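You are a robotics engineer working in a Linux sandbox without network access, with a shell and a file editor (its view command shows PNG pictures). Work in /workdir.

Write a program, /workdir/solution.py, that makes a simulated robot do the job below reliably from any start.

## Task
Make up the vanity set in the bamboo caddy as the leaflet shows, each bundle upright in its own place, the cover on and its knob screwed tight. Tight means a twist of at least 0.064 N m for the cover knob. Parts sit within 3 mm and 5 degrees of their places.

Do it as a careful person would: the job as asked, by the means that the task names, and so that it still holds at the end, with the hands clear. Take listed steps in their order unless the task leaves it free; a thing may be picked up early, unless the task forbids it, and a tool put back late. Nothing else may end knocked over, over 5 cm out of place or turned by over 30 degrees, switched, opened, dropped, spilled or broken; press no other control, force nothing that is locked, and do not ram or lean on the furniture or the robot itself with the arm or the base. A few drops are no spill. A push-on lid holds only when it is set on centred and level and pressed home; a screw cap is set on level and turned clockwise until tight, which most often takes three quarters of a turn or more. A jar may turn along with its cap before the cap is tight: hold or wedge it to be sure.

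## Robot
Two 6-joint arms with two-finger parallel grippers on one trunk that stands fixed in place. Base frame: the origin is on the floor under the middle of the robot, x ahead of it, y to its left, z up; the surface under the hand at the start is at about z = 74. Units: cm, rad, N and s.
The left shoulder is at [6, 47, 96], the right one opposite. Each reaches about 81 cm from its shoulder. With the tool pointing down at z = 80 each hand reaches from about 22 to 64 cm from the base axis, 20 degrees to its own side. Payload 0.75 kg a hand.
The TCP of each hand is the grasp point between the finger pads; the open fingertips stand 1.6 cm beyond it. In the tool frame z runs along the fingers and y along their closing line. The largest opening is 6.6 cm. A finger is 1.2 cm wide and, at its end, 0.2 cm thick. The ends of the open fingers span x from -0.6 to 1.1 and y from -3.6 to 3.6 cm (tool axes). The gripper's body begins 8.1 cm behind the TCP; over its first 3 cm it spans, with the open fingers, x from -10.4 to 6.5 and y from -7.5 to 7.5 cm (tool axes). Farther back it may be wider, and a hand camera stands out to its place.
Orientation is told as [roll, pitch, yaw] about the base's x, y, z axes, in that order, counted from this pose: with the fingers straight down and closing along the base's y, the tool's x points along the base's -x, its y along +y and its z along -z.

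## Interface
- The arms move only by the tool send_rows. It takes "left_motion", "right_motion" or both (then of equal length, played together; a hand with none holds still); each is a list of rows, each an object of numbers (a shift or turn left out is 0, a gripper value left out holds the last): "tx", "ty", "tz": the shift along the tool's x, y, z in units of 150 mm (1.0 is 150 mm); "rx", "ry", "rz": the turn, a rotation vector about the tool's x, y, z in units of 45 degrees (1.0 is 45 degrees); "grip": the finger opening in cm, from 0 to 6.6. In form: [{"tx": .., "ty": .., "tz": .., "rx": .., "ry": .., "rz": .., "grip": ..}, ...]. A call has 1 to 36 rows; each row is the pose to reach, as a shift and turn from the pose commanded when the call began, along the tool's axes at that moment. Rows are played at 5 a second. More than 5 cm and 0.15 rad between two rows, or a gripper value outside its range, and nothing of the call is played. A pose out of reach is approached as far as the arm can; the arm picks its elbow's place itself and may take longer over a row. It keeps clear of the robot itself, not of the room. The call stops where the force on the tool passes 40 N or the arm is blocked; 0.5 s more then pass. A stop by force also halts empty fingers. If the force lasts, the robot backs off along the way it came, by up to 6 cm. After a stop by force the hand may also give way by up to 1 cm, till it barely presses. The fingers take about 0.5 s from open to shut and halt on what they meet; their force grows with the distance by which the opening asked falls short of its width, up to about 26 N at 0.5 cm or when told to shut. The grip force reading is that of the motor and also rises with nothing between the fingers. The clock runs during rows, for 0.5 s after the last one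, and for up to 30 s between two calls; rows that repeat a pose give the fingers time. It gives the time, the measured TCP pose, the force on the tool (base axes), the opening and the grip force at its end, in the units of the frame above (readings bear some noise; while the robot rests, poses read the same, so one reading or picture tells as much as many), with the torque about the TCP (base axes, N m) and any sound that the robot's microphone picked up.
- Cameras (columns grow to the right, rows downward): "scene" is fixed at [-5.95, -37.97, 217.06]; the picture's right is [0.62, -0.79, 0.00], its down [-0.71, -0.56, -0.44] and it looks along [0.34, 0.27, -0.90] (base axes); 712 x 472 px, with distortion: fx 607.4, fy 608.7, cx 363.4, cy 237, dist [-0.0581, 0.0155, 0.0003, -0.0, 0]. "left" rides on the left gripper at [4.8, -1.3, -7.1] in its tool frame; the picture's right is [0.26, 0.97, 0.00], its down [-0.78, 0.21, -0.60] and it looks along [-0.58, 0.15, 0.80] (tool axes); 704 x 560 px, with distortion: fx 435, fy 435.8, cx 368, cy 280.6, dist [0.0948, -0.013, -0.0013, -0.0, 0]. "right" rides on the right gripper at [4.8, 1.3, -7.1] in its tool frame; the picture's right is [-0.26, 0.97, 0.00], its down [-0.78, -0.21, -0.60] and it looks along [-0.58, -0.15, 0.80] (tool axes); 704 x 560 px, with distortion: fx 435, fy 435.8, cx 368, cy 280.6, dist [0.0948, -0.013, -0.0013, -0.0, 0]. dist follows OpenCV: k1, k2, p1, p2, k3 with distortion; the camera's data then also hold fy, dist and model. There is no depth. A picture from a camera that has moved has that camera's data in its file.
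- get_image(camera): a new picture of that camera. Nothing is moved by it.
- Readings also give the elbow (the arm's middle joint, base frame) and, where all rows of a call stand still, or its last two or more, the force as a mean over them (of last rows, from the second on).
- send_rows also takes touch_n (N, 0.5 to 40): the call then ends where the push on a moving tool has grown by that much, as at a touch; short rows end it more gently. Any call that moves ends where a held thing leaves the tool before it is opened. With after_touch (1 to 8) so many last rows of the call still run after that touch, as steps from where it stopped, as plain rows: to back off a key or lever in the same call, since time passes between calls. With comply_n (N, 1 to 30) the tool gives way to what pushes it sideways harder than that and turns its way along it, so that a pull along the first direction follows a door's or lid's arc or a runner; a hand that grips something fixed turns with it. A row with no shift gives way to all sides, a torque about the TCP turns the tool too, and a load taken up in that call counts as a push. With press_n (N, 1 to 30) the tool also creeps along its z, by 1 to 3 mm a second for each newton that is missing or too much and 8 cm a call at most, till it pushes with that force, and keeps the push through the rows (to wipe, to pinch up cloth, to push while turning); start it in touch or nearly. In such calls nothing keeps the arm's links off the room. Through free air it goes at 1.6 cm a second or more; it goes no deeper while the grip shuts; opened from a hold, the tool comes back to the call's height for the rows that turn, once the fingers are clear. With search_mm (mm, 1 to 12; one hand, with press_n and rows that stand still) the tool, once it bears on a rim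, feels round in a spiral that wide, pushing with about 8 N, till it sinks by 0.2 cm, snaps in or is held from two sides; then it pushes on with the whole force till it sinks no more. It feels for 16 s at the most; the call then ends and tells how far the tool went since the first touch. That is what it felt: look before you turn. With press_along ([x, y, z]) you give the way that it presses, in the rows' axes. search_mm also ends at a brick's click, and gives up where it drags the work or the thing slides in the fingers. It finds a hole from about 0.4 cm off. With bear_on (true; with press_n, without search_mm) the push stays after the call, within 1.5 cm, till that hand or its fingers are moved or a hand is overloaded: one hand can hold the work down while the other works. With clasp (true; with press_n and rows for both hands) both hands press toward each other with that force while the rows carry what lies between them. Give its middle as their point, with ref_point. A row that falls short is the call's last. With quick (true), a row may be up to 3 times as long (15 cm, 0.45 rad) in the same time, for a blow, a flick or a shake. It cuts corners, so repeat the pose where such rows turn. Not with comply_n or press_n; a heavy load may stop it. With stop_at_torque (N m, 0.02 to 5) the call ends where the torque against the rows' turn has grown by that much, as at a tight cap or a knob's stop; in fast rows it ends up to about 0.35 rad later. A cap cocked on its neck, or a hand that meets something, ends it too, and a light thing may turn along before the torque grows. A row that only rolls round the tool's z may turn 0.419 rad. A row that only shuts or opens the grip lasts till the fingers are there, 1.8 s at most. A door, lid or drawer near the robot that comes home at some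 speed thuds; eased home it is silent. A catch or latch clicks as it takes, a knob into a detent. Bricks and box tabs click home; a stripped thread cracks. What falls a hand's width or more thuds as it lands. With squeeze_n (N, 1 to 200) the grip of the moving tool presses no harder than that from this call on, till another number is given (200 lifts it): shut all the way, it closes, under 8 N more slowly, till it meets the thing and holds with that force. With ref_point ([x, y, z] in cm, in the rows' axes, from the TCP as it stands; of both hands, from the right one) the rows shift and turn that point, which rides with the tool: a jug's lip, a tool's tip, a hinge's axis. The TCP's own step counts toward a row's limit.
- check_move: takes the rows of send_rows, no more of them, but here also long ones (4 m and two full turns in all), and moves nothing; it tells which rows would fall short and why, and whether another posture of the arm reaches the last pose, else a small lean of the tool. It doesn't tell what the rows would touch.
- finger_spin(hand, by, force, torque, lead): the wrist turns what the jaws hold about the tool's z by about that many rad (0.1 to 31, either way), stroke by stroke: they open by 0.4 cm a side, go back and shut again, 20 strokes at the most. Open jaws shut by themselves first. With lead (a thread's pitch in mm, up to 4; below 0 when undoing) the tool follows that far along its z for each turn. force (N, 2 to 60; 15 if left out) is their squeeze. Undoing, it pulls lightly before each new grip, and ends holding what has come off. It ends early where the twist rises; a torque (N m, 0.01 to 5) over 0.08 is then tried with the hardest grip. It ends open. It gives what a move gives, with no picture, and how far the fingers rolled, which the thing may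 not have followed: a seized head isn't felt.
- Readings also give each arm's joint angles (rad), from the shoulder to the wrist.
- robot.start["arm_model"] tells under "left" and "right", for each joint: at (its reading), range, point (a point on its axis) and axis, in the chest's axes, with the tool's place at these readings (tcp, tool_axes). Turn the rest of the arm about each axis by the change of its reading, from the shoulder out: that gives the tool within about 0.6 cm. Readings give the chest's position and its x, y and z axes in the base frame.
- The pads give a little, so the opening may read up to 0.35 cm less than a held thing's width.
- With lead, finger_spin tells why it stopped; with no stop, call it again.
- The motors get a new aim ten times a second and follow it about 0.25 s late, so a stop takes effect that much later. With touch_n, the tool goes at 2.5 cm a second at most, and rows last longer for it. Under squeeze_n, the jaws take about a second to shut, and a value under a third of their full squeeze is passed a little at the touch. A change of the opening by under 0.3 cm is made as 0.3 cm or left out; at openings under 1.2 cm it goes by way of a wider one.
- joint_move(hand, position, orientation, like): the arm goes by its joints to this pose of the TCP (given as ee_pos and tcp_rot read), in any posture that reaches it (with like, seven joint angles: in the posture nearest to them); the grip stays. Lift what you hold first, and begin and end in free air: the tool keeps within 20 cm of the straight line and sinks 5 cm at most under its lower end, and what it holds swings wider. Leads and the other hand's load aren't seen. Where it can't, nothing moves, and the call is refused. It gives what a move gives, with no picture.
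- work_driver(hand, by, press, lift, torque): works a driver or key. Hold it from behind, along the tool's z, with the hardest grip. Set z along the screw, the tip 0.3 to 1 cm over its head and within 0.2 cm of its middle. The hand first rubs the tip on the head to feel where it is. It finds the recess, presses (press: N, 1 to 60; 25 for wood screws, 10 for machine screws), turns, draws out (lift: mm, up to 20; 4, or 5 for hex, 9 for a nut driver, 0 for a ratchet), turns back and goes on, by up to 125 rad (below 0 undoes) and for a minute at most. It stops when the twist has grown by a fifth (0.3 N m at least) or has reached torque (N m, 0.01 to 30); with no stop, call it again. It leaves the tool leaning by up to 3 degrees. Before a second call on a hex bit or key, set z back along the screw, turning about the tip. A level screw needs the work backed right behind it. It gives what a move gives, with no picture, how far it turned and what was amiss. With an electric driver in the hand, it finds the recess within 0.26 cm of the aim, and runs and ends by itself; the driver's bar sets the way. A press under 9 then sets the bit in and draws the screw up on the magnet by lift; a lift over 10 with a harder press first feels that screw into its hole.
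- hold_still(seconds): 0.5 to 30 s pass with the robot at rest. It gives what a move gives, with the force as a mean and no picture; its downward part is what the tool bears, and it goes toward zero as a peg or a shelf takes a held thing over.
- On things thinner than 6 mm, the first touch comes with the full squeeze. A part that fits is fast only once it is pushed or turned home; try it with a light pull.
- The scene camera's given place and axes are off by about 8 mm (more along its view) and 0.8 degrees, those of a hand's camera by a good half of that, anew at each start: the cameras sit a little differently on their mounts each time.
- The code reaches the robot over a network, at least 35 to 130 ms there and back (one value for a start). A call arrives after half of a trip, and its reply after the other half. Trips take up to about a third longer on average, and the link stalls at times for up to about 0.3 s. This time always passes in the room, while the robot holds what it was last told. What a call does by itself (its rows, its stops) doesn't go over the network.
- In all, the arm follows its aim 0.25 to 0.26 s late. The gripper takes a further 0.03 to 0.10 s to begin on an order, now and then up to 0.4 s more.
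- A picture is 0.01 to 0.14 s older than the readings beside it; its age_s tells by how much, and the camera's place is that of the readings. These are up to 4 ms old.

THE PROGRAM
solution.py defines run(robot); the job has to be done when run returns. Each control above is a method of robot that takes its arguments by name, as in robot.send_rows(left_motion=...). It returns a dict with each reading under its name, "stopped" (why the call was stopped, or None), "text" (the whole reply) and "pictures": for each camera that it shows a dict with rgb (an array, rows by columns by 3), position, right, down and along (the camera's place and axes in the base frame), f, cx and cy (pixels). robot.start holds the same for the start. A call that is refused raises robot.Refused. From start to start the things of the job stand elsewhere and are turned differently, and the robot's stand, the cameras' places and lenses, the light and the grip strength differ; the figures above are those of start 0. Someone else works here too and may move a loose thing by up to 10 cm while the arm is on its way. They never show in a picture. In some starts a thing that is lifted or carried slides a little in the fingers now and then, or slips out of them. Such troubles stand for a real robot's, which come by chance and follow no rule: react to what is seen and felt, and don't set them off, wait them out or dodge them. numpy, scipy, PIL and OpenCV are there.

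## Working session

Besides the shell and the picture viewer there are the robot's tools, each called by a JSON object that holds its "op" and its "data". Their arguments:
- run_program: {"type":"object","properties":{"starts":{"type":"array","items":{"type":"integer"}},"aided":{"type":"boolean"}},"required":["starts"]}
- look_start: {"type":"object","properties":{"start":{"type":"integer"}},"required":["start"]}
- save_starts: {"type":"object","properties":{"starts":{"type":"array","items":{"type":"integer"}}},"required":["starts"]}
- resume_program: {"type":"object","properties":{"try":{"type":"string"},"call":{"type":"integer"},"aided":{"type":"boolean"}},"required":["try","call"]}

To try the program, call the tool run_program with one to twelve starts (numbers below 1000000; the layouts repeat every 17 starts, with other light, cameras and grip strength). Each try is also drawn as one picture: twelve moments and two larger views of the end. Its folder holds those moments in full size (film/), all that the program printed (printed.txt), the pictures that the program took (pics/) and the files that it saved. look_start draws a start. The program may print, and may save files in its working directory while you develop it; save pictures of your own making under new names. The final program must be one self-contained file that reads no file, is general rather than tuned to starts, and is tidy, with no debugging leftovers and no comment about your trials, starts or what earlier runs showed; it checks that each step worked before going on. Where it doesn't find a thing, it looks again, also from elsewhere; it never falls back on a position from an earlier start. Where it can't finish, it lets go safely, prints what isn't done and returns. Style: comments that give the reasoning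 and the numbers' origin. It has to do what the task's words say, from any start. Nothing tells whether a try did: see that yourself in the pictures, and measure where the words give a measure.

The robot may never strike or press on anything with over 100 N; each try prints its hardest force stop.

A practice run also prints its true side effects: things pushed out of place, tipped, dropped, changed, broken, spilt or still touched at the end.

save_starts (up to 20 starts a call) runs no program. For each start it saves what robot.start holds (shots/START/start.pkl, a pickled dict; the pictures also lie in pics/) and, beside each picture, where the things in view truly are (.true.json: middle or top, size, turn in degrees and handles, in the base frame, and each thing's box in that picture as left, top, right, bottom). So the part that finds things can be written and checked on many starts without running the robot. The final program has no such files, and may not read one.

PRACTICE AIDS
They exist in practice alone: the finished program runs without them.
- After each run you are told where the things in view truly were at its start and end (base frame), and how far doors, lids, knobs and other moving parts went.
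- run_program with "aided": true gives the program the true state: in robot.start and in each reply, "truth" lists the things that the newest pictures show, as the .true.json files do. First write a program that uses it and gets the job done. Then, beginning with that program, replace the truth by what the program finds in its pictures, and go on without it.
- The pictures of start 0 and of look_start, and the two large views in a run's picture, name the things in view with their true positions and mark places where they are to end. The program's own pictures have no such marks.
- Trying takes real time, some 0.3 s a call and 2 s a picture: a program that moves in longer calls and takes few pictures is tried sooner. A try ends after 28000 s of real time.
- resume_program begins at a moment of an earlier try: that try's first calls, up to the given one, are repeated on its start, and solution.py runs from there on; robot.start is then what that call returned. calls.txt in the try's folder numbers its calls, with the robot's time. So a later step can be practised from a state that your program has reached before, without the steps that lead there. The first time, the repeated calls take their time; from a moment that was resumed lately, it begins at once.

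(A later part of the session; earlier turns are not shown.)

```bash
cd /workdir && ls && ls src dev && wc -l src/* && cat src/90_job.py
```

```text
dev
pics
runs
shots
solution.py
src
start0
dev:
aid.py
armdata.pkl
b.py
bak
base0.py
board.pkl
build.py
cmp.py
e1.py
e10.py
e11.py
e2.py
e3.py
e4.py
e5.py
e6.py
e7.py
e8.py
e9.py
ed.py
f2.sh
fake.py
fin.py
fingers.pkl
fingers2.pkl
fit_arm.py
fit_board.py
fit_fingers.py
fit_things.py
force.py
force2.py
geo0.py
hooks.py
k8.py
kin0.py
lagfit.py
lg.sh
lib.py
lint.py
models.py
mont.py
plan_test.py
pp.py
pull.py
reg_cover.py
reg_cover2.py
rel.py
rp.py
sh.py
show_board.py
sup.py
tight.py
tl.sh
trace.py
walk.py
wat.py

src:
10_geometry.py
20_shapes.py
25_things.py
30_vision.py
35_search.py
40_arm.py
45_motion.py
50_room.py
55_cell.py
60_survey.py
62_seek.py
70_plan.py
80_skills.py
90_job.py
   127 src/10_geometry.py
   125 src/20_shapes.py
   128 src/25_things.py
   272 src/30_vision.py
   172 src/35_search.py
   167 src/40_arm.py
   154 src/45_motion.py
    94 src/50_room.py
   242 src/55_cell.py
    96 src/60_survey.py
   170 src/62_seek.py
   216 src/70_plan.py
   368 src/80_skills.py
   126 src/90_job.py
  2457 total


# ---------------------------------------------------------------------------
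# The job.
# ---------------------------------------------------------------------------

ANY_SPOT = {"away": np.zeros(3), "clearance": 0}


def in_place(cell, thing):
    """Whether a part is done. The limits keep the measuring error within the 3 mm and 5 degrees allowed."""
    if thing.place is None or thing.holder:
        return False
    if thing is cell.knob:
        return cell.tight
    # Dividers and cover are held by their fit. The bundles stand free, and get less leeway while they can be reached.
    limit = 0.3 if thing.kind != "bundle" else 0.23 if cell.covered else 0.17
    off = thing.place[:3, 3] - thing.goal[:3, 3]
    return length(off[:2]) < limit and abs(off[2]) < 0.3 and abs(thing.place[2, 2]) > np.cos(0.06)


def next_move(cell, thing):
    """The part to move next, its move and the detour asked of it: the part that is due, or one in its way."""
    detour = {}
    if cell.covered and thing not in (cell.cover, cell.knob):
        thing, detour = cell.cover, ANY_SPOT
    move = plan(cell, thing, **detour)
    if not detour and (move is None or move.cost > 5 * STOP_COST):
        for other in cell.besides(thing):
            if length(other.place[:3, 3] - thing.place[:3, 3]) > 20 or in_place(cell, other) or other.bearer:
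                continue
            freed = plan(cell, thing, without=other)
            if freed and (move is None or freed.cost + 2 * STOP_COST < move.cost):
                aside = plan(cell, other, away=thing.place[:3, 3])
                if aside:
                    return other, aside, {"away": thing.place[:3, 3]}
    if move is None:
        thing.lose()
        raise Trouble(f"no arm can move the {thing.name} as needed")
    return thing, move, detour


def undone(cell):
    """The parts that are not in place, in the leaflet's order."""
    return [thing for thing in cell.things if not in_place(cell, thing)]


def shift_part(cell, thing):
    """Take a part, or one that is in its way, and put it in its place or at a stop on the way there."""
    thing, move, detour = next_move(cell, thing)
    cell.inspected &= thing in (cell.cover, cell.knob) and not cell.tight
    take(cell, thing, move)
    # It may sit in the hand otherwise than planned, so where it goes is chosen anew.
    move = plan(cell, thing, **detour)
    if move is None:
        raise Trouble(f"the {thing.name} cannot be set down as it is held")
    put(cell, thing, move)


def advance(cell):
    """Do the next step, as it follows from what is known of the table."""
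    knob, cover = cell.knob, cell.cover
    if knob.bearer and cover.place is not None:
        knob.place = cover.place @ knob.held
    for divider, twin in (cell.dividers, cell.dividers[::-1]):  # they are alike, so a search can mix them up
        if divider.place is not None and length((divider.place - twin.goal)[:3, 3]) < 1:
            divider.place, divider.last, twin.place = twin.place, twin.last, divider.place
    due, lost = (undone(cell) + [knob])[0], [thing for thing in cell.things if thing.place is None]
    if not cell.surveyed:
        survey(cell)
    elif lost:
        seek(cell, lost[0])
    elif not knob.bearer and on_stud(knob, knob.place):
        screw_knob(cell)
    elif due in (cover, knob) and not cell.inspected:
        inspect(cell)  # a jolt can shift the bundles, even while the knob is screwed on
    elif due is knob and knob.bearer:
        screw_knob(cell)
    else:
        shift_part(cell, due)


def free_hand(cell, arm):
    """Set down what a hand still holds, on a free spot or else where it is, and draw the hand back."""
    thing = arm.load
    if thing:
        with suppress(Trouble):
            feel(thing)
            move = plan(cell, thing, **ANY_SPOT)
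            if move:
                return put(cell, thing, move)
    if arm.load:
        with suppress(Trouble):  # the touch ends it
            feel(thing)
            drop = carry(thing.now(), thing.skin())[:, 2].min() - TABLE_TOP
            arm.line(raised(arm.tool, -drop), 0.5, free=False, touch_n=6)
        thing.lose()
    if arm.model and arm.tool[2, 3] < 14:
        with suppress(Trouble):
            arm.grip(min(arm.gap + 1.5, OPEN))
            arm.line(arm.tool @ pose((0, 0, -HOVER)), 1.0)


def recover(cell):
    cell.inspected = False
    for arm in cell.arms:
        free_hand(cell, arm)


def run(robot):
    cell, troubles = Cell(robot), []
    # The job takes 13 to 20 steps. It is given up when the same trouble keeps coming back.
    for _ in range(70):
        try:
            advance(cell)
        except Trouble as trouble:
            print(trouble)
            troubles.append(str(trouble))
            recover(cell)
        if (cell.inspected and not undone(cell)) or any(troubles.count(trouble) > 5 for trouble in troubles):
            break
    for arm in sorted(cell.arms, key=lambda arm: arm is not cell.lookout):
        with suppress(Trouble):
            cell.park(arm)
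    names = ", ".join(thing.name for thing in undone(cell))
    print(f"Not done: {names}." if names else "The vanity set is made up.")
```

```bash
cd /workdir && cat src/80_skills.py
```

```text
# ---------------------------------------------------------------------------
# Taking a part, carrying it and setting it down.
# ---------------------------------------------------------------------------

SQUEEZE = {"divider": 14, "bundle": 10, "cover": 20, "knob": 10}  # N


def held_spread(thing, slack):
    """The doubt about a held part: it can slide over the pads and swing about the line between them."""
    axes = adjoint(inverse(thing.held) @ pose(thing.grasp.pad))
    return axes @ spread_of(0.2 * slack, 0.06, 0.2 * slack, 0.03, 0.08 * slack, 0.03) @ axes.T


def holds(arm, grasp):
    """Whether the fingers stand as far apart as the part is wide; their pads give by up to 0.35 cm."""
    return max(grasp.width - 0.5, 0.15) < arm.gap < grasp.width + 0.4


def feel(thing):
    if not holds(thing.holder, thing.grasp):
        raise Trouble(f"the {thing.name} has slipped out")


def watch(cell, thing, slack=0.4):
    """See how the held part sits in the hand. Unless the views agree, it may have slid: look again, and wider."""
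    best = None
    for slack in (slack, 2.5, 4):
        feel(thing)
        held, sighting = thing.held, cell.fit(thing, cell.looks(thing.holder), held_spread(thing, slack))
        # By chance alone a wide search meets up to 0.06 more of the edges.
        if sighting and (not best or sighting.share > best.share + 0.08):
            best = sighting
        else:
            thing.held = held
        if best and best.agreed:
            return
    if not best:
        raise Trouble(f"the {thing.name} is not seen in the hand")


def reach_for(cell, thing, arm, grasp):
    """Bring the open fingers around a part, making sure twice on the way that it is still there."""
    def hand(back):
        return thing.place @ grasp.tool @ pose((0, 0, -back))

    cell.park(cell.other(arm))
    cell.travel(arm, arm.model.angles(hand(HOVER)), grasp.opening)
    slotted = thing.kind == "divider" and thing.place[2, 2] > 0.99
    needed = 0.32 if thing is cell.cover else 0.2  # half of an outline can be lost against the dark beyond the table
    # The last aim is taken with the fingertips just short of the part.
    pad, way = carry(grasp.tool, grasp.pad), grasp.tool[:3, 2]
    short = max(3.3, 1.3 + np.min((thing.half + pad * np.sign(way)) / (np.abs(way) + 1e-9)))
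    for back, slide in ((short + 1.2, 0.25), (short, 0.12)):
        if not cell.fit(thing, [cell.look(arm)], resting_spread(thing.place, 0.02 if slotted else slide), needed):
            thing.lose()
            raise Trouble(f"the {thing.name} is not where it was")
        arm.line(hand(back), 1.2)
    arm.aim(hand(short), grasp.pad, (grasp.opening - grasp.width) / 5)
    arm.line(hand(0), 0.9)
    if not arm.aim(hand(0), grasp.pad, 0.15) and length(carry(arm.tool, grasp.pad) - carry(hand(0), grasp.pad)) > 0.6:
        thing.lose()
        raise Trouble(f"the fingers do not get around the {thing.name}")


def clasp(thing, arm, grasp):
    """Shut the fingers, which centre the part between them."""
    held = inverse(arm.tool) @ thing.place
    held[1, 3] -= carry(held @ grasp.tool, grasp.pad)[1]
    arm.grip(0, SQUEEZE[thing.kind])
    if not holds(arm, grasp):
        thing.lose()
        raise Trouble(f"the fingers missed the {thing.name}")
    thing.held, thing.grasp, thing.holder, arm.load = held, grasp, arm, thing


def release(thing, end):
    """Open the fingers; the part should come to rest as high and as level as its end."""
    arm = thing.holder
    thing.place, thing.holder, arm.load = pose((*thing.now()[:2, 3], end[2, 3]), end[:3, :3]), None, None
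    arm.grip(thing.grasp.opening)


def seen_at_rest(cell, thing, arm):
    return cell.fit(thing, cell.looks(arm), resting_spread(thing.place, 0.2, rise=0.08, tilt=0.02))


def take(cell, thing, move):
    arm, grasp = move.arm, move.grasp
    thing.place = move.start
    reach_for(cell, thing, arm, grasp)
    if grasp.pad is CORNER:
        # A divider that lies flat is so low that the fingertips have to slide on the ground.
        arm.line(raised(arm.tool, -0.3), 0.2, free=False)
        arm.press(2)
    clasp(thing, arm, grasp)
    arm.line(raised(arm.tool, rise_at(thing, thing.place)), 1.0)
    feel(thing)


def bring(cell, thing, end, height):
    """Carry the held part to a height over its end, and see there how it sits in the hand."""
    cell.travel(thing.holder, thing.holder.model.angles(raised(end, height) @ inverse(thing.held)))
    feel(thing)
    if not cell.lookout:
        post_lookout(cell, thing, end)
    watch(cell, thing, 1)


def line_up(thing, place, within):
    """Bring the held part's foot over its place. Tells whether it came within so many cm."""
    return thing.holder.aim(place @ inverse(thing.held), carry(thing.held, (0, 0, -thing.half[2])), within)


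def steer(thing, place, step):
    thing.holder.line(place @ inverse(thing.held), step, free=False)


def lower(cell, thing, place, step, slack=0.35):
    """Lower the held part to a pose, and see that it got there."""
    steer(thing, place, step)
    watch(cell, thing)
    if thing.now()[2, 3] > place[2, 3] + slack:
        raise Jam(f"the {thing.name} does not go down")


def set_down(cell, thing, end):
    bring(cell, thing, end, 2.5)
    if thing.kind == "divider":
        line_up(thing, raised(end, 1.6), 0.08)
        lower(cell, thing, raised(end, 0.6), 0.4)
    else:
        line_up(thing, raised(end, 0.7), 0.5)
    lower(cell, thing, raised(end, -0.1), 0.4, 0.7)
    release(thing, end)


def feed(thing, place, slack=0.2, force=3, sways=((0, 0), (0.2, 0.2), (0.35, 0.35))):
    """Lower the held part a little into a close fit. Where it catches, press and sway it in figures of eight.

    A leaning hand that is only told to go deeper pushes along its own axis, which wedges the part.
    """
    steer(thing, place, 0.4)
    for sway in (*sways, None):
        x, y, z = place[:3, 3] - thing.now()[:3, 3]
        if -z < slack:
            return
        if sway is None:
            raise Jam(f"the {thing.name} catches")
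        angles = np.linspace(0, 2 * np.pi, 13 if any(sway) else 2)
        thing.holder.press(force, [(x + sway[0] * np.sin(a), y + sway[1] * np.sin(2 * a), 0) for a in angles])


def insert_divider(cell, thing, goal):
    """The slots leave 0.5 mm a side, so one corner goes into its slot first and guides the other."""
    over = CADDY_RIM - CADDY_FLOOR
    bring(cell, thing, goal, over + 1.5)
    corner = np.array([goal[0, 3], -2.15, CADDY_RIM])

    def leaning(angle, y, z):
        return hinge(X, angle, corner + (0, y, z)) @ pose(-corner) @ raised(goal, over)

    line_up(thing, leaning(0.2, 0.15, 0.6), 0.15)
    watch(cell, thing)
    line_up(thing, leaning(0.2, 0.15, 0.3), 0.08)
    feed(thing, leaning(0.2, 0.05, -0.3))
    # At this lean the high corner meets the rim when the low one is 0.85 cm deep.
    feed(thing, leaning(0.2, -0.1, -0.8))
    # It passes the far wall only while the divider bears on the near one.
    steer(thing, leaning(0.12, -0.3, -0.6), 0.8)
    feed(thing, leaning(0.08, -0.25, -0.95), 0.3)
    feed(thing, leaning(0.02, -0.1, -1.5), 0.4)
    watch(cell, thing)
    feed(thing, raised(goal, 0.9), 0.4)
    feed(thing, raised(goal, -0.15), 0.25)
    watch(cell, thing)
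    if thing.now()[2, 3] > goal[2, 3] + 0.3:
        raise Jam(f"the {thing.name} sticks in its slots")
    thing.holder.relax()
    release(thing, goal)


def insert_bundle(cell, thing, goal):
    """Its third of the caddy leaves 4 mm a side: it is lined up over the dividers, the rim and the floor."""
    arm = thing.holder
    bring(cell, thing, goal, 8.0)
    line_up(thing, raised(goal, 7.2), 0.15)
    lower(cell, thing, raised(goal, 4.2), 1.0, 0.7)
    line_up(thing, raised(goal, 4.0), 0.12)
    # It shifts by up to 3 mm as the hand opens, so it is set down until it stands well. A third of a shift recurs.
    aim = goal
    for tries_left in range(6, -1, -1):
        lower(cell, thing, raised(aim, 0.5), 0.8, 0.7)
        # Dragged over the floor it would swing in the grip, so the last aim is a hair above it.
        if not any(line_up(thing, raised(aim, 0.1), within) for within in (0.06, 0.1)):
            steer(thing, aim, 0.4)
        release(thing, goal)
        if not (tries_left and seen_at_rest(cell, thing, arm)):
            return
        miss = (thing.place - goal)[:3, 3] * (1, 1, 0)
        if length(miss) < 0.13:
            return
        aim = shifted(goal, np.clip((aim - goal)[:3, 3] - miss / 3, -0.18, 0.18))
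        clasp(thing, arm, thing.grasp)


def seat_cover(cell, thing, goal):
    """The cover fits the caddy's lip closely. Pressed lightly and swayed, it finds its way down the lip's bevel."""
    bring(cell, thing, goal, 6.3)
    line_up(thing, raised(goal, 5.6), 0.15)
    lower(cell, thing, raised(goal, 1.7), 0.8, 0.7)
    line_up(thing, raised(goal, 1.4), 0.1)
    # The caddy tips easily across its length, so the cover sways less that way.
    for height in (0.3, -0.1):
        feed(thing, raised(goal, height), 0.3, 5, ((0, 0), (0.4, 0.15), (0.7, 0.3), (1.0, 0.4)))
    watch(cell, thing)
    if thing.now()[2, 3] > goal[2, 3] + 0.3:
        raise Jam("the cover stays on the caddy's lip")
    thing.holder.relax()
    release(thing, goal)


def start_knob(cell, thing, goal):
    """Set the knob on the stud, where its thread begins."""
    bring(cell, thing, goal, THREAD + 1.6)
    line_up(thing, raised(goal, THREAD + 0.8), 0.07)
    watch(cell, thing)
    line_up(thing, raised(goal, THREAD + 0.7), 0.07)
    steer(thing, raised(goal, THREAD - 0.3), 0.3)
    thing.holder.press(3)
    watch(cell, thing)
    down = thing.now()
    if not on_stud(thing, down):
        if not lifts_cover(cell, thing):
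            raise Jam("the knob does not go on the stud")
        feed(thing, down, 0.3)
    thing.holder.relax()
    release(thing, raised(goal, THREAD))


def lifts_cover(cell, knob):
    """Try the held knob with a light pull: if its thread has caught, the cover comes up with it."""
    arm, cover = knob.holder, cell.cover
    arm.line(raised(arm.tool, 1.5), 0.6)
    views, lift = cell.looks(arm), (knob.now() - raised(knob.goal, THREAD))[:3, 3]

    def merit(place):
        return sum(Fit(view.picture, view.camera, cover.shape, place, cell.scenery(cover) + view.hands,
                       resting_spread(place, 0.15, rise=0.2), cell.rng).merit for view in views)

    return merit(shifted(cover.place, lift)) > merit(cover.place)


def on_stud(knob, place):
    off = place[:3, 3] - knob.goal[:3, 3]
    return length(off[:2]) < 0.4 and abs(off[2] - THREAD / 2) < THREAD / 2 + 0.22 and place[2, 2] > 0.98


def put(cell, thing, move):
    """Set the held part down at the move's end and see where it rests. After three jams it is left lifted clear."""
    skills = {"divider": insert_divider, "bundle": insert_bundle, "cover": seat_cover, "knob": start_knob}
    arm = thing.holder
    for tries_left in (2, 1, 0):
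        try:
            (skills[thing.kind] if move.final else set_down)(cell, thing, move.end)
            break
        except Trouble as trouble:
            if not (thing.holder and holds(arm, thing.grasp)):
                raise
            lift = move.end[2, 3] + rise_at(thing, move.end) - thing.now()[2, 3]
            arm.line(raised(arm.tool, max(lift, 1)), 0.8)
            if not (tries_left and isinstance(trouble, Jam)):
                raise
            print(trouble)
    arm.line(arm.tool @ pose((0, 0, -HOVER)), 1.0)
    if not seen_at_rest(cell, thing, arm):
        thing.lose()


# ---------------------------------------------------------------------------
# Screwing the knob on. It lies too far out for the hand to stand upright over
# it, so the leaning hand swings around it, lets go and swings back.
# ---------------------------------------------------------------------------

TIGHT = 0.07  # N m; a tenth over what is asked, and the stop comes later than told


def best_stroke(cell):
    """The arm, the grasp and the two headings between which the hand swings best around the knob."""
    knob, options = cell.knob, []
    headings, blocks = np.radians(np.arange(-180, 360, 10)), cell.blocks(knob)
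    for arm, grasp in product(cell.arms, [g for g in knob.grasps if not g.cost and g.tool[2, 2] < -0.7]):
        path = arm.model.angles(hinge(Z, headings, knob.goal[:3, 3]) @ grasp.tool)
        good = (cramp(path) < 0.8) & (cell.room(arm, path, blocks, grasp.opening, alone=True)[1] > 1.5)
        first = 0
        for i in range(1, len(path)):
            if not (good[i - 1] and good[i]) or np.abs(path[i] - path[i - 1]).max() > 0.5:
                first = i
            elif i - first <= 15:
                lean = np.arccos(-grasp.tool[2, 2])
                merit = headings[i] - headings[first] - 2 * lean - cramp(path[first:i + 1]).mean()
                options.append((merit, arm, grasp, headings[first], headings[i]))
    if not options:
        raise Trouble("no arm can turn the knob")
    return max(options, key=lambda option: option[0])[1:]


def screw_knob(cell):
    """Run the knob down to its last half turn. If it is there already, turn it tight."""
    knob, cover = cell.knob, cell.cover
    arm, grasp, low, high = best_stroke(cell)

    def hand(heading):
        return hinge(Z, heading, knob.place[:3, 3]) @ grasp.tool

    def heading():
        return high - 1 + turn_of(arm.tool[:3, :3] @ hand(high - 1)[:3, :3].T)[2]

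    def swing_to(end, step, **options):
        arm.follow(arm.model.angles(hand(np.linspace(heading(), end, 30))), step, **options)

    def stroke(angle, squeeze, **options):
        """Swing back, grip, turn clockwise by an angle and let go. Tells whether the torque stopped it."""
        swing_to(high, 4.4)
        if not any(arm.aim(hand(high), within=within) for within in (0.15, 0.3)):
            raise Trouble("the fingers do not get around the knob")
        arm.grip(0, squeeze)
        if not holds(arm, grasp):
            knob.lose()
            raise Trouble("the fingers missed the knob")
        try:
            swing_to(high - angle, 4.0, free=False, **options)
        except Trouble as trouble:
            if "torque" not in str(trouble):
                raise
        stopped = bool(arm.reply["stopped"])
        knob.place[2, 3] = max(knob.goal[2, 3], knob.place[2, 3] - PITCH * (high - heading()) / (2 * np.pi))
        if not stopped:
            arm.relax()
        arm.grip(grasp.width + 0.85)
        return stopped

    knob.place = hinge(Z, high, knob.place[:3, 3])
    reach_for(cell, knob, arm, grasp)
    knob.place[:2, 3] = (knob.place[:2, 3] + knob.goal[:2, 3]) / 2
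    cell.inspected = firm = False
    # The pads carry 0.009 N m for each N of squeeze: at 7 N they slip before it is tight, at 18 N well after.
    if knob.bearer:
        # Two stops tell that it is tight. The joints' friction can feign one, so those that come early count half.
        turned = stops = 0
        while stops < 2 and turned < 5 * np.pi:
            stopped = stroke(high - low, 18, stop_at_torque=TIGHT)
            turned += high - heading()
            stops += stopped * (1 if turned > 2.3 else 0.5)
        firm = stops >= 2
        stroke(0.6, 16)  # after a stop the hand jerks back, so the last twist is one without a stop
    else:
        way = 2 * np.pi * (min(THREAD, knob.place[2, 3] - knob.goal[2, 3]) / PITCH - 0.5)
        for done in np.arange(0, way - 0.3, high - low):
            stroke(min(high - low, way - done), 7)
    arm.line(arm.tool @ pose((0, 0, -HOVER)), 1.0)
    if not cell.fit(knob, cell.looks(arm), resting_spread(knob.place, 0.08, rise=0.3)):
        knob.lose()
    if knob.place is None or knob.place[2, 3] > knob.goal[2, 3] + 0.2:
        raise Trouble("the knob has not gone down its thread")
    cell.tight, knob.bearer, knob.held = firm, cover, pose((knob.place[2, 3] - cover.goal[2, 3]) * UP)
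    cover.cap, cover.grasps = knob_shape(knob.held[2, 3]), [g for g in cover.grasps if not by_stud(g)]
```

```bash
cd /workdir && cat src/70_plan.py src/62_seek.py
```

```text
# ---------------------------------------------------------------------------
# Choosing an arm and a grasp that serve both where a part is and where it goes.
# ---------------------------------------------------------------------------

# tool is its pose in the part's frame, and pad the point of the tool that bears on the part.
Grasp = namedtuple("Grasp", "tool pad width opening cost")
Move = namedtuple("Move", "arm grasp start end final cost")
STOP_COST = 2.0  # of setting a part down on the way: as much as two grasps that lean by 45 degrees
HOVER = 7.5      # cm before a grasp, from where the camera sees the whole part


def grasps_of(thing):
    """Grasps by the part's upper end, its +z. The fingers close along its y; the hand may lean about that line."""
    top, leans = thing.half[2], [0, 10, 20, 30, 38, 45, 52, 60]
    # Each hold: the height on the part, the point of the tool, leans, width, opening, cost.
    # Shallow ones cost more, since a part may slide in the fingers.
    holds = {
        "divider": [(top - 1.8, PAD, leans, 4.3, 5.8, 0), (top - 1.2, PAD, leans, 4.3, 5.8, 0.4),
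                    (top - 1.8, CORNER, [38, 45, 52, 60, 75, 90], 4.3, 5.6, 1.5)],
        "bundle": [(top - 2.0, PAD, leans, 3.7, 5.6, 0), (top - 1.2, PAD, leans, 3.7, 5.6, 0.5),
                   (top - 1.0, TIP, [45, 52, 56, 60, 64], 3.7, 5.2, 2.0),
                   (0, PAD, [75, 90], 3.7, 5.6, 0.3), (0, TIP, [60, 75, 90], 3.7, 5.2, 1.0)],
        "cover": [(top - depth, PAD, leans, 5.8, OPEN, 0.5 * (3.8 - depth)) for depth in (3.8, 3.1, 2.6, 2.0, 1.2)],
        "knob": [(0.4, PAD, leans, 2.75, 4.6, 0), (0.4, TIP, range(0, 181, 15), 2.75, 4.6, 0.6)],
    }[thing.kind]
    frames = [np.eye(4)] * len(holds)
    if thing.kind == "cover":
        # Its walls fix the hand's heading. Its stud does not, so by that it is reached farther out.
        frames += list(hinge(Z, np.arange(12) * np.pi / 12))
        holds += [(top + 0.68, TIP, [20, 35, 50], STUD_WIDTH, 3.0, 1.8)] * 12
        # Fallen over, it is taken near an end, from whichever side is up, and stood on its other end.
        frames += list(hinge(X, np.arange(4) * np.pi / 2, (4.5, 0, 0)))
        holds += [(top - depth, PAD, [30, 45, 60], 5.8, OPEN, 3 * STOP_COST) for depth in (2.5, 1.0, 2.5, 1.0)]
    grasps = [Grasp(frame @ hinge(Y, np.radians(lean), (0, 0, height)) @ pose(axes=FINGERS_DOWN)
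                    @ hinge(Z, roll) @ pose(-pad), pad, *rest)
              for frame, (height, pad, leans, *rest) in zip(frames, holds) for lean in leans for roll in (0, np.pi)]
    itself, balls = Blocks([(pose((0, 0, 50)), thing.half, thing.is_round)]), hand_balls(3, 0)
    return [g for g in grasps if itself.distance(carry(raised(g.tool, 50), balls[:, :3]), balls[:, 3]).min() > 0.3]


def by_stud(grasp):
    return grasp.width == STUD_WIDTH


def spins_of(thing):
    """The turns about its own axis that leave a part as it is."""
    return hinge(Z, np.arange(0, 2 * np.pi, np.pi / 12 if thing.is_round else np.pi))


def relabels_of(thing):
    """All turns that leave a part as it is; bundles and dividers are alike at both ends."""
    spins = spins_of(thing)
    return np.vstack([spins, hinge(Y, np.pi) @ spins]) if thing.kind in ("bundle", "divider") else spins


def ramp(value, free, costly):
    """0 up to free, 1 at costly, and growing by the square."""
    return np.maximum((value - free) / (costly - free), 0) ** 2


def cramp(q):
    """What speaks against postures: near its ends and its singular poses the arm aims badly."""
    return np.where(within_range(q), 0, np.inf) + (
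        ramp(q[..., 2], 1.1, 0.72) + ramp(q[..., 4], 0.6, 0.33)
        + ramp(np.abs(q[..., 3]), 1.2, 2.0) + ramp(np.abs(q[..., 5]), 2.2, 2.9))


def strain(arm, tools, rise):
    """What speaks against tool poses and those rise cm above them; infinite out of reach."""
    lean, slant = np.arccos(np.clip(-tools[..., 2, 2], -1, 1)), np.abs(tools[..., 2, 1])
    cost, fair = np.full(lean.shape, np.inf), (lean < 1.15) & (slant < 0.55)
    tools = tools[fair]
    cost[fair] = (ramp(lean[fair], 0, 0.8) + ramp(slant[fair], 0, 0.3)
                  + ramp((tools @ arm.model.mount)[..., 2, 2], -0.5, 0.1)  # the camera should see the board
                  + sum(cramp(arm.model.angles(raised(tools, height))) for height in (0, rise)) / 2)
    return cost


def crowding(cell, arm, tool, grasp, blocks, rise):
    """What speaks against the hand's way in and out; infinite where it would touch."""
    ways = ((grasp.opening, [tool @ pose((0, 0, -back)) for back in (0, 1.5, 3, 5, HOVER)]),
            (grasp.width, [raised(tool, height) for height in (0, rise / 2, rise)]))
    fingers = bulk = np.inf
    for gap, tools in ways:
        path = arm.model.angles(np.array(tools))
        if not within_range(path, 0.15).all():
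            return np.inf
        fingers, bulk = np.minimum((fingers, bulk), np.min(cell.room(arm, path, blocks, gap, alone=True), 1))
    return np.inf if fingers < 0.15 or bulk < 0.7 else ramp(fingers, 0.9, 0.3) + ramp(bulk, 2.5, 1.0)


def rise_at(thing, place):
    """How far a part goes straight up or down there: in the caddy it must clear what stands in it."""
    if not in_caddy(place):
        return 3.0
    return {"divider": 4.8, "bundle": 8.5, "cover": 6.3, "knob": 2.5}[thing.kind]


def in_caddy(place):
    return abs(place[0, 3]) < 8 and abs(place[1, 3]) < 3


class Site:
    """A place of a part under its labels, with what each arm and grasp cost there.

    Crowding is slow to work out, so it is added only where a plan relies on it.
    """

    def __init__(self, cell, thing, places, grasps, blocks):
        self.cell, self.places, self.grasps, self.blocks = cell, places, grasps, blocks
        self.rise = rise_at(thing, places[0])
        tools = places[:, None] @ np.array([grasp.tool for grasp in grasps])
        self.costs = np.stack([strain(arm, tools, self.rise) for arm in cell.arms], 1)
        self.exact = np.isinf(self.costs)

    def firm(self, arm, grasp):
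        """Make the least cost of an arm and a grasp exact; gives the part's pose for it."""
        costs, exact = self.costs[:, arm, grasp], self.exact[:, arm, grasp]
        while not exact[label := costs.argmin()]:
            tool = self.places[label] @ self.grasps[grasp].tool
            costs[label] += crowding(self.cell, self.cell.arms[arm], tool, self.grasps[grasp], self.blocks, self.rise)
            exact[label] = True
        return self.places[label]


def free_spots(cell, thing):
    """Poses in which a part can be set down on the way: on the mat, or a divider in a holder."""
    others = [t.place[:3, 3] for t in cell.things if t is not thing and t.place is not None]
    if thing.kind == "divider":
        return [home for home in HOLDER_PLACES if all(length(home[:3, 3] - other) > 2 for other in others)]
    blocks, spots = cell.blocks(thing, mat=False), []
    for rest in rests_of(thing)[:1 if thing is cell.cover and thing.now()[2, 2] > 0.5 else 2]:
        yaws = {"bundle": (6, 1), "cover": (12, 6), "knob": (12, 1)}[thing.kind][int(rest[2, 2] > 0.5)]  # that differ
        for row in product(range(-24, 25, 6), (-10, -7.5, -3, 2, 7.5, 11), np.arange(yaws) * np.pi / 6):
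            place = level_poses(np.array(row), 0) @ rest
            rim = carry(place, thing.skin()) * (1, 1, 0) + (0, 0, 0.8)
            if (np.abs(rim[:, :2] - BOARD_MIDDLE) < BOARD_HALF - 1).all() and blocks.distance(rim).min() > 1.6:
                spots.append(place)
    return spots


def stud_risk(cell, thing, move):
    """What speaks against carrying the cover by its stud: a small slide ends that hold, so keep it short and low."""
    start, end = (raised(place, height) @ move.grasp.tool
                  for place, height in ((move.start, 0 if thing.holder else 3), (move.end, 2.5)))
    path = cell.first_clear(move.arm, glides(move.arm, start, end), 0.7, thing, inverse(move.grasp.tool),
                            gap=STUD_WIDTH, alone=True)
    return 4 * STOP_COST if path is None else 0.05 * strides(path).sum()


def cheapest(first, stops, tolls, goal, grasp_costs, count):
    """The cheapest chain of so many stops: its cost, and [(arm, grasp, where to)] with -1 for the goal."""
    carrying, trail = first + grasp_costs, []
    for _ in range(count):
        arriving = (carrying + stops).reshape(len(stops), -1)
        leaving = (arriving.min(1) + tolls)[:, None, None] + stops
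        trail.append((arriving.argmin(1), leaving.argmin(0).ravel()))
        carrying = leaving.min(0) + grasp_costs
    total = carrying + goal
    legs = [(total.argmin(), -1)]
    for arrivals, origins in reversed(trail):
        stop = origins[legs[0][0]]
        legs.insert(0, (arrivals[stop], stop))
    return total.min(), [(*divmod(choice, len(grasp_costs)), stop) for choice, stop in legs]


def plan(cell, thing, without=None, away=None, clearance=18):
    """The first move of the cheapest way to a part's goal, from where it lies or as it is held; or None.

    without is another part to leave out of account. With away, the way leads
    over a spot that is clearance cm from that point.
    """
    grasps, blocks, labels = thing.grasps, cell.blocks(thing, without), relabels_of(thing)
    if thing.holder:
        grasps = [thing.grasp._replace(tool=inverse(thing.held))] + grasps
    grasp_costs = np.array([grasp.cost for grasp in grasps])
    goal = Site(cell, thing, thing.goal @ spins_of(thing), grasps, blocks)
    # Held by its stud or its end, the cover cannot be pressed home.
    goal.costs[..., [by_stud(g) or abs(carry(g.tool, g.pad)[0]) > 3 for g in grasps]] = np.inf
    start = Site(cell, thing, thing.now() @ labels, grasps, blocks)
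    if thing.holder:
        start.costs[:], start.exact[:] = np.inf, True
        start.costs[0, cell.arms.index(thing.holder), 0] = 0
    best, stops, least, tolls, fined = None, [], None, None, set()
    for count in range(away is not None, 3):
        if best and best.cost < count * STOP_COST + 0.5:
            break
        if count and not stops:
            stops = [Site(cell, thing, spot @ labels, grasps, blocks) for spot in free_spots(cell, thing)
                     if away is None or length(spot[:3, 3] - away) >= clearance]
            if not stops:
                break
            least = np.array([stop.costs.min(0) for stop in stops])
            # Short ways are better, and a lying part may roll.
            tolls = np.array([STOP_COST + 0.01 * length(stop.places[0, :3, 3] - thing.now()[:3, 3])
                              + 0.5 * (stop.places[0, 2, 2] < 0.5) for stop in stops])
        while True:
            cost, legs = cheapest(start.costs.min(0), least, tolls, goal.costs.min(0), grasp_costs, count)
            if cost >= (best.cost if best else np.inf):
                break
            sites = [start] + [stops[stop] for *_, stop in legs[:-1]] + [goal]
            before = sum(site.exact.sum() for site in sites)
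            ends = [[site.firm(arm, grasp) for site in sites[i:i + 2]] for i, (arm, grasp, _) in enumerate(legs)]
            arm, grasp, _ = legs[0]
            move = Move(cell.arms[arm], grasps[grasp], *ends[0], count == 0, cost)
            if sum(site.exact.sum() for site in sites) == before:
                if legs[0] in fined or not by_stud(move.grasp):
                    best = move
                    break
                fined.add(legs[0])
                sites[1].costs[:, arm, grasp] += stud_risk(cell, thing, move)
            for *_, stop in legs[:-1]:
                least[stop] = stops[stop].costs.min(0)
    return best


def rests_of(thing):
    """The ways in which a part rests on level ground, as poses over the point under its middle."""
    upright, lying = pose((0, 0, thing.half[2])), hinge(Y, np.pi / 2, (0, 0, thing.half[0] - 0.03))
    # The cover's outline is the same with any side up; upside down it leans on its stud by 0.37 rad.
    return {"divider": [lying], "bundle": [upright, lying], "cover": [upright, lying, hinge(X, 0.37, (0, 0, 3.75))],
            "knob": [upright, lying, hinge(Y, np.pi, (0, 0, thing.half[2]))]}[thing.kind]


def match(cell, thing, views, reach, grain):
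    """Move a thing to where its edges fit best in several views at once, and tell how well (0 to 1).

    reach limits the shift and turn along the caddy's axes; grain is the pictures' blur in cm.
    """
    start, sights = thing.place, []
    for view in sorted(views, key=lambda view: length(view.camera[:3, 3] - start[:3, 3])):
        pixels = grain * view.picture.focal[0] / length(view.camera[:3, 3] - start[:3, 3])
        blur = 2 ** int(np.clip(round(np.log2(pixels)), 0, 3))
        edges = Edges(view.picture, view.camera, thing.shape, start, cell.scenery(thing) + view.hands, min(blur, 3), 90)
        if len(edges) >= 10 and len(sights) < 6:
            sights.append((view, edges, blur))

    def places(rows):
        turns = rows[..., 3:] - thing.is_round * (rows[..., 3:] @ start[:3, 2:3]) * start[:3, 2]
        return pose(start[:3, 3] + rows[..., :3], turn(turns) @ start[:3, :3])

    def score(rows):
        tried = places(rows)
        return sum(len(edges) * edges.scores(view.picture, inverse(view.camera) @ tried, blur)
                   for view, edges, blur in sights) / (sum(len(edges) for _, edges, _ in sights) + 20)

    if not sights:
        return 0.0
    row, merit = climb(score, -np.array(reach), reach, 600, cell.rng, 120)
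    thing.place = places(row)
    return merit


def levelled(thing, homes):
    """The resting pose that is nearest to a thing's pose: in one of its homes, or else on level ground."""
    place, options = thing.place, []
    for home in homes:
        if length(place[:3, 3] - home[:3, 3]) < 1:
            return pose((*place[:2, 3], home[2, 3]), home[:3, :3])
    for rest in rests_of(thing):
        # The part's own direction that points up; a round part may have rolled.
        up = unit(place[2, :3] * (1, 1, 0)) if thing.is_round and abs(rest[2, 2]) < 0.5 else rest[2, :3]
        for sign in SIDES if thing.kind in ("bundle", "divider") else (1,):
            axes = swing(sign * place[:3, :3] @ up, UP) @ place[:3, :3]
            options.append((sign * place[2, :3] @ up, pose((*place[:2, 3], level_at(place[:3, 3]) + rest[2, 3]), axes)))
    return max(options, key=lambda option: option[0])[1]


def side_up(cell, cover, views):
    """The cover is as high as it is wide, so only its stud tells which side is up."""
    def merit(place):
        fits = [StudFit(view.picture, view.camera, place, cell.scenery(cover) + view.hands,
                        spread_of([0.15] * 3, [0.01] * 3)).support for view in views if view.arm]
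        return sum(fits) / (np.count_nonzero(fits) + 1) + 0.1 * place[2, 2]

    return max(cover.place @ hinge(X, np.arange(4) * np.pi / 2), key=merit)


def locate(cell, thing, views, middle=(0, 1), reach=(42, 27)):
    """Search views for a thing, first by its colours and then by its edges. Tells whether it is found."""
    low, high = np.subtract(middle, reach), np.add(middle, reach)
    scenery = cell.scenery(thing)
    hull = Hull(thing, [Cues(view, scenery, thing.shape) for view in views], (*low, TABLE_TOP + 0.2), (*high, 8.5))
    guesses = []
    for rest in rests_of(thing):
        spots = [np.full(2, np.inf)]

        def score(rows):
            fresh = (length(rows[:, None, :2] - spots) > 3.5).all(1) & ((level_at(rows) > 0) == inside)
            return hull.score(level_poses(rows, level_at(rows)) @ rest) * fresh

        # The shade in the caddy passes for dark parts, so it gets one guess only.
        for inside in (False, False, False, True):
            row, merit = climb(score, (*low, 0), (*high, 2 * np.pi), 12000, cell.rng)
            spots.append(row[:2])
            guesses += [level_poses(row, level_at(row)) @ rest] * bool(merit > 0.1)
    homes = HOLDER_PLACES + [divider.goal for divider in cell.dividers] if thing.kind == "divider" else [thing.goal]
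    taken = [t.place[:3, 3] for t in cell.things if t.place is not None and t is not thing and t.kind == thing.kind]
    # A part's edges score 0.3 to 0.6 where it is, and under 0.25 on other things.
    best, found = 0.0, None
    for number, thing.place in enumerate(guesses + homes):
        if number < len(guesses):
            match(cell, thing, views, (2, 2, 0, 0, 0, 0.4), 0.3)
        match(cell, thing, views, (0.4, 0.4, 0.4, 0.12, 0.12, 0.1), 0.15)
        merit = match(cell, thing, views, (0.15, 0.15, 0.15, 0.04, 0.04, 0.04), 0.05)
        if merit > best and hull.score(thing.place) > 0.1 and all(length(thing.place[:3, 3] - t) > 1 for t in taken):
            best, found = merit, thing.place
    if best < 0.27:
        thing.last, found = found, None  # worth a closer look
    thing.place = found
    if found is not None:
        # It rests level, unless it fits clearly better leaning on something.
        thing.place = levelled(thing, homes)
        match(cell, thing, views, (0.5, 0.5, 0, 0, 0, 0.1), 0.15)
        if match(cell, thing, views, (0.15, 0.15, 0, 0, 0, 0.04), 0.05) < best * (0.8 if thing is cell.cover else 0.9):
            thing.place = found
        if thing is cell.cover and not in_caddy(thing.place):
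            thing.place = side_up(cell, thing, views)
    return found is not None


def survey(cell):
    """Find the board and the leaflet, calibrate the arms while they look over the table, and find the parts."""
    for arm in cell.arms:
        if arm.model:  # the arm may have hidden the board the last time
            arm.park[[0, 5]] = arm.sign * cell.rng.uniform(-0.4, 0.3)
        arm.follow(np.linspace(arm.q, arm.park, 40))
    picture = cell.picture("scene")
    cell.base = inverse(find_board(picture, [screen for arm in cell.arms for screen in arm.screens(arm.q)], cell.rng))
    cell.scene_camera, cell.leaflet = cell.base @ picture.told_pose, None
    for arm in cell.arms:
        arm.model = Calibration(cell.base @ arm.shoulder, arm.mount())
    for thing in cell.things:
        thing.lose()
    views = [overview(cell)]
    cell.scene_camera = views[0].camera
    cell.leaflet = find_leaflet(views[0], cell.rng)
    for arm in cell.arms:
        own = sweep(cell, arm)
        if sum(view.on_board for view in own) < 4:
            raise Trouble(f"the {arm.side} camera does not make out the board")
        seat_camera(cell, own)
        views += own
    for view in views[1:]:
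        if cell.leaflet is None:
            cell.leaflet = find_leaflet(view, cell.rng)
    for thing in cell.dividers + cell.bundles + [cell.knob, cell.cover]:
        locate(cell, thing, views)
    cell.surveyed = True


def seek(cell, thing):
    """Find a part again: first around where it last was, then all over the table."""
    if thing.last is not None:
        spot = np.array([*thing.last[:2, 3], 2])
        arm = min(cell.arms, key=lambda arm: length(arm.model.shoulder[:3, 3] - spot))
        views = [overview(cell)]
        for distance in (34, 30, 28, 26):
            views += look_at(cell, arm, spot, distance, views, OPEN)
        if locate(cell, thing, views, spot[:2], (16, 16)):
            return
    if not locate(cell, thing, [overview(cell)] + [view for arm in cell.arms for view in sweep(cell, arm)]):
        raise Trouble(f"the {thing.name} is not found")


def inspect(cell):
    """Measure from both sides where the bundles stand in the caddy; they show through the cover, if faintly."""
    views, unseen = [], cell.bundles
    for _ in range(3):
        for arm in sorted(cell.arms, key=lambda arm: arm is cell.lookout or arm.parked):
            cell.park(cell.other(arm))
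            for view in look_at(cell, arm, np.array([2 * arm.sign, 0, 6]), 21, views, OPEN):
                # The caddy has 0.8 mm of play on the board, and it is the places in the caddy that count.
                caddy = Fit(view.picture, view.camera, CADDY, np.eye(4), cell.scenery() + view.hands,
                            resting_spread(np.eye(4), 0.06, 0.008, 0.01, 0.001), None)
                view.camera = inverse(caddy.sight()[0])
                views.append(view)
        unseen = [b for b in unseen if not (views and cell.fit(b, views[-2:], resting_spread(b.place, 0.2)))]
        if not unseen:
            break
    if not cell.covered:
        for bundle in unseen:
            bundle.lose()
    cell.inspected = True
```

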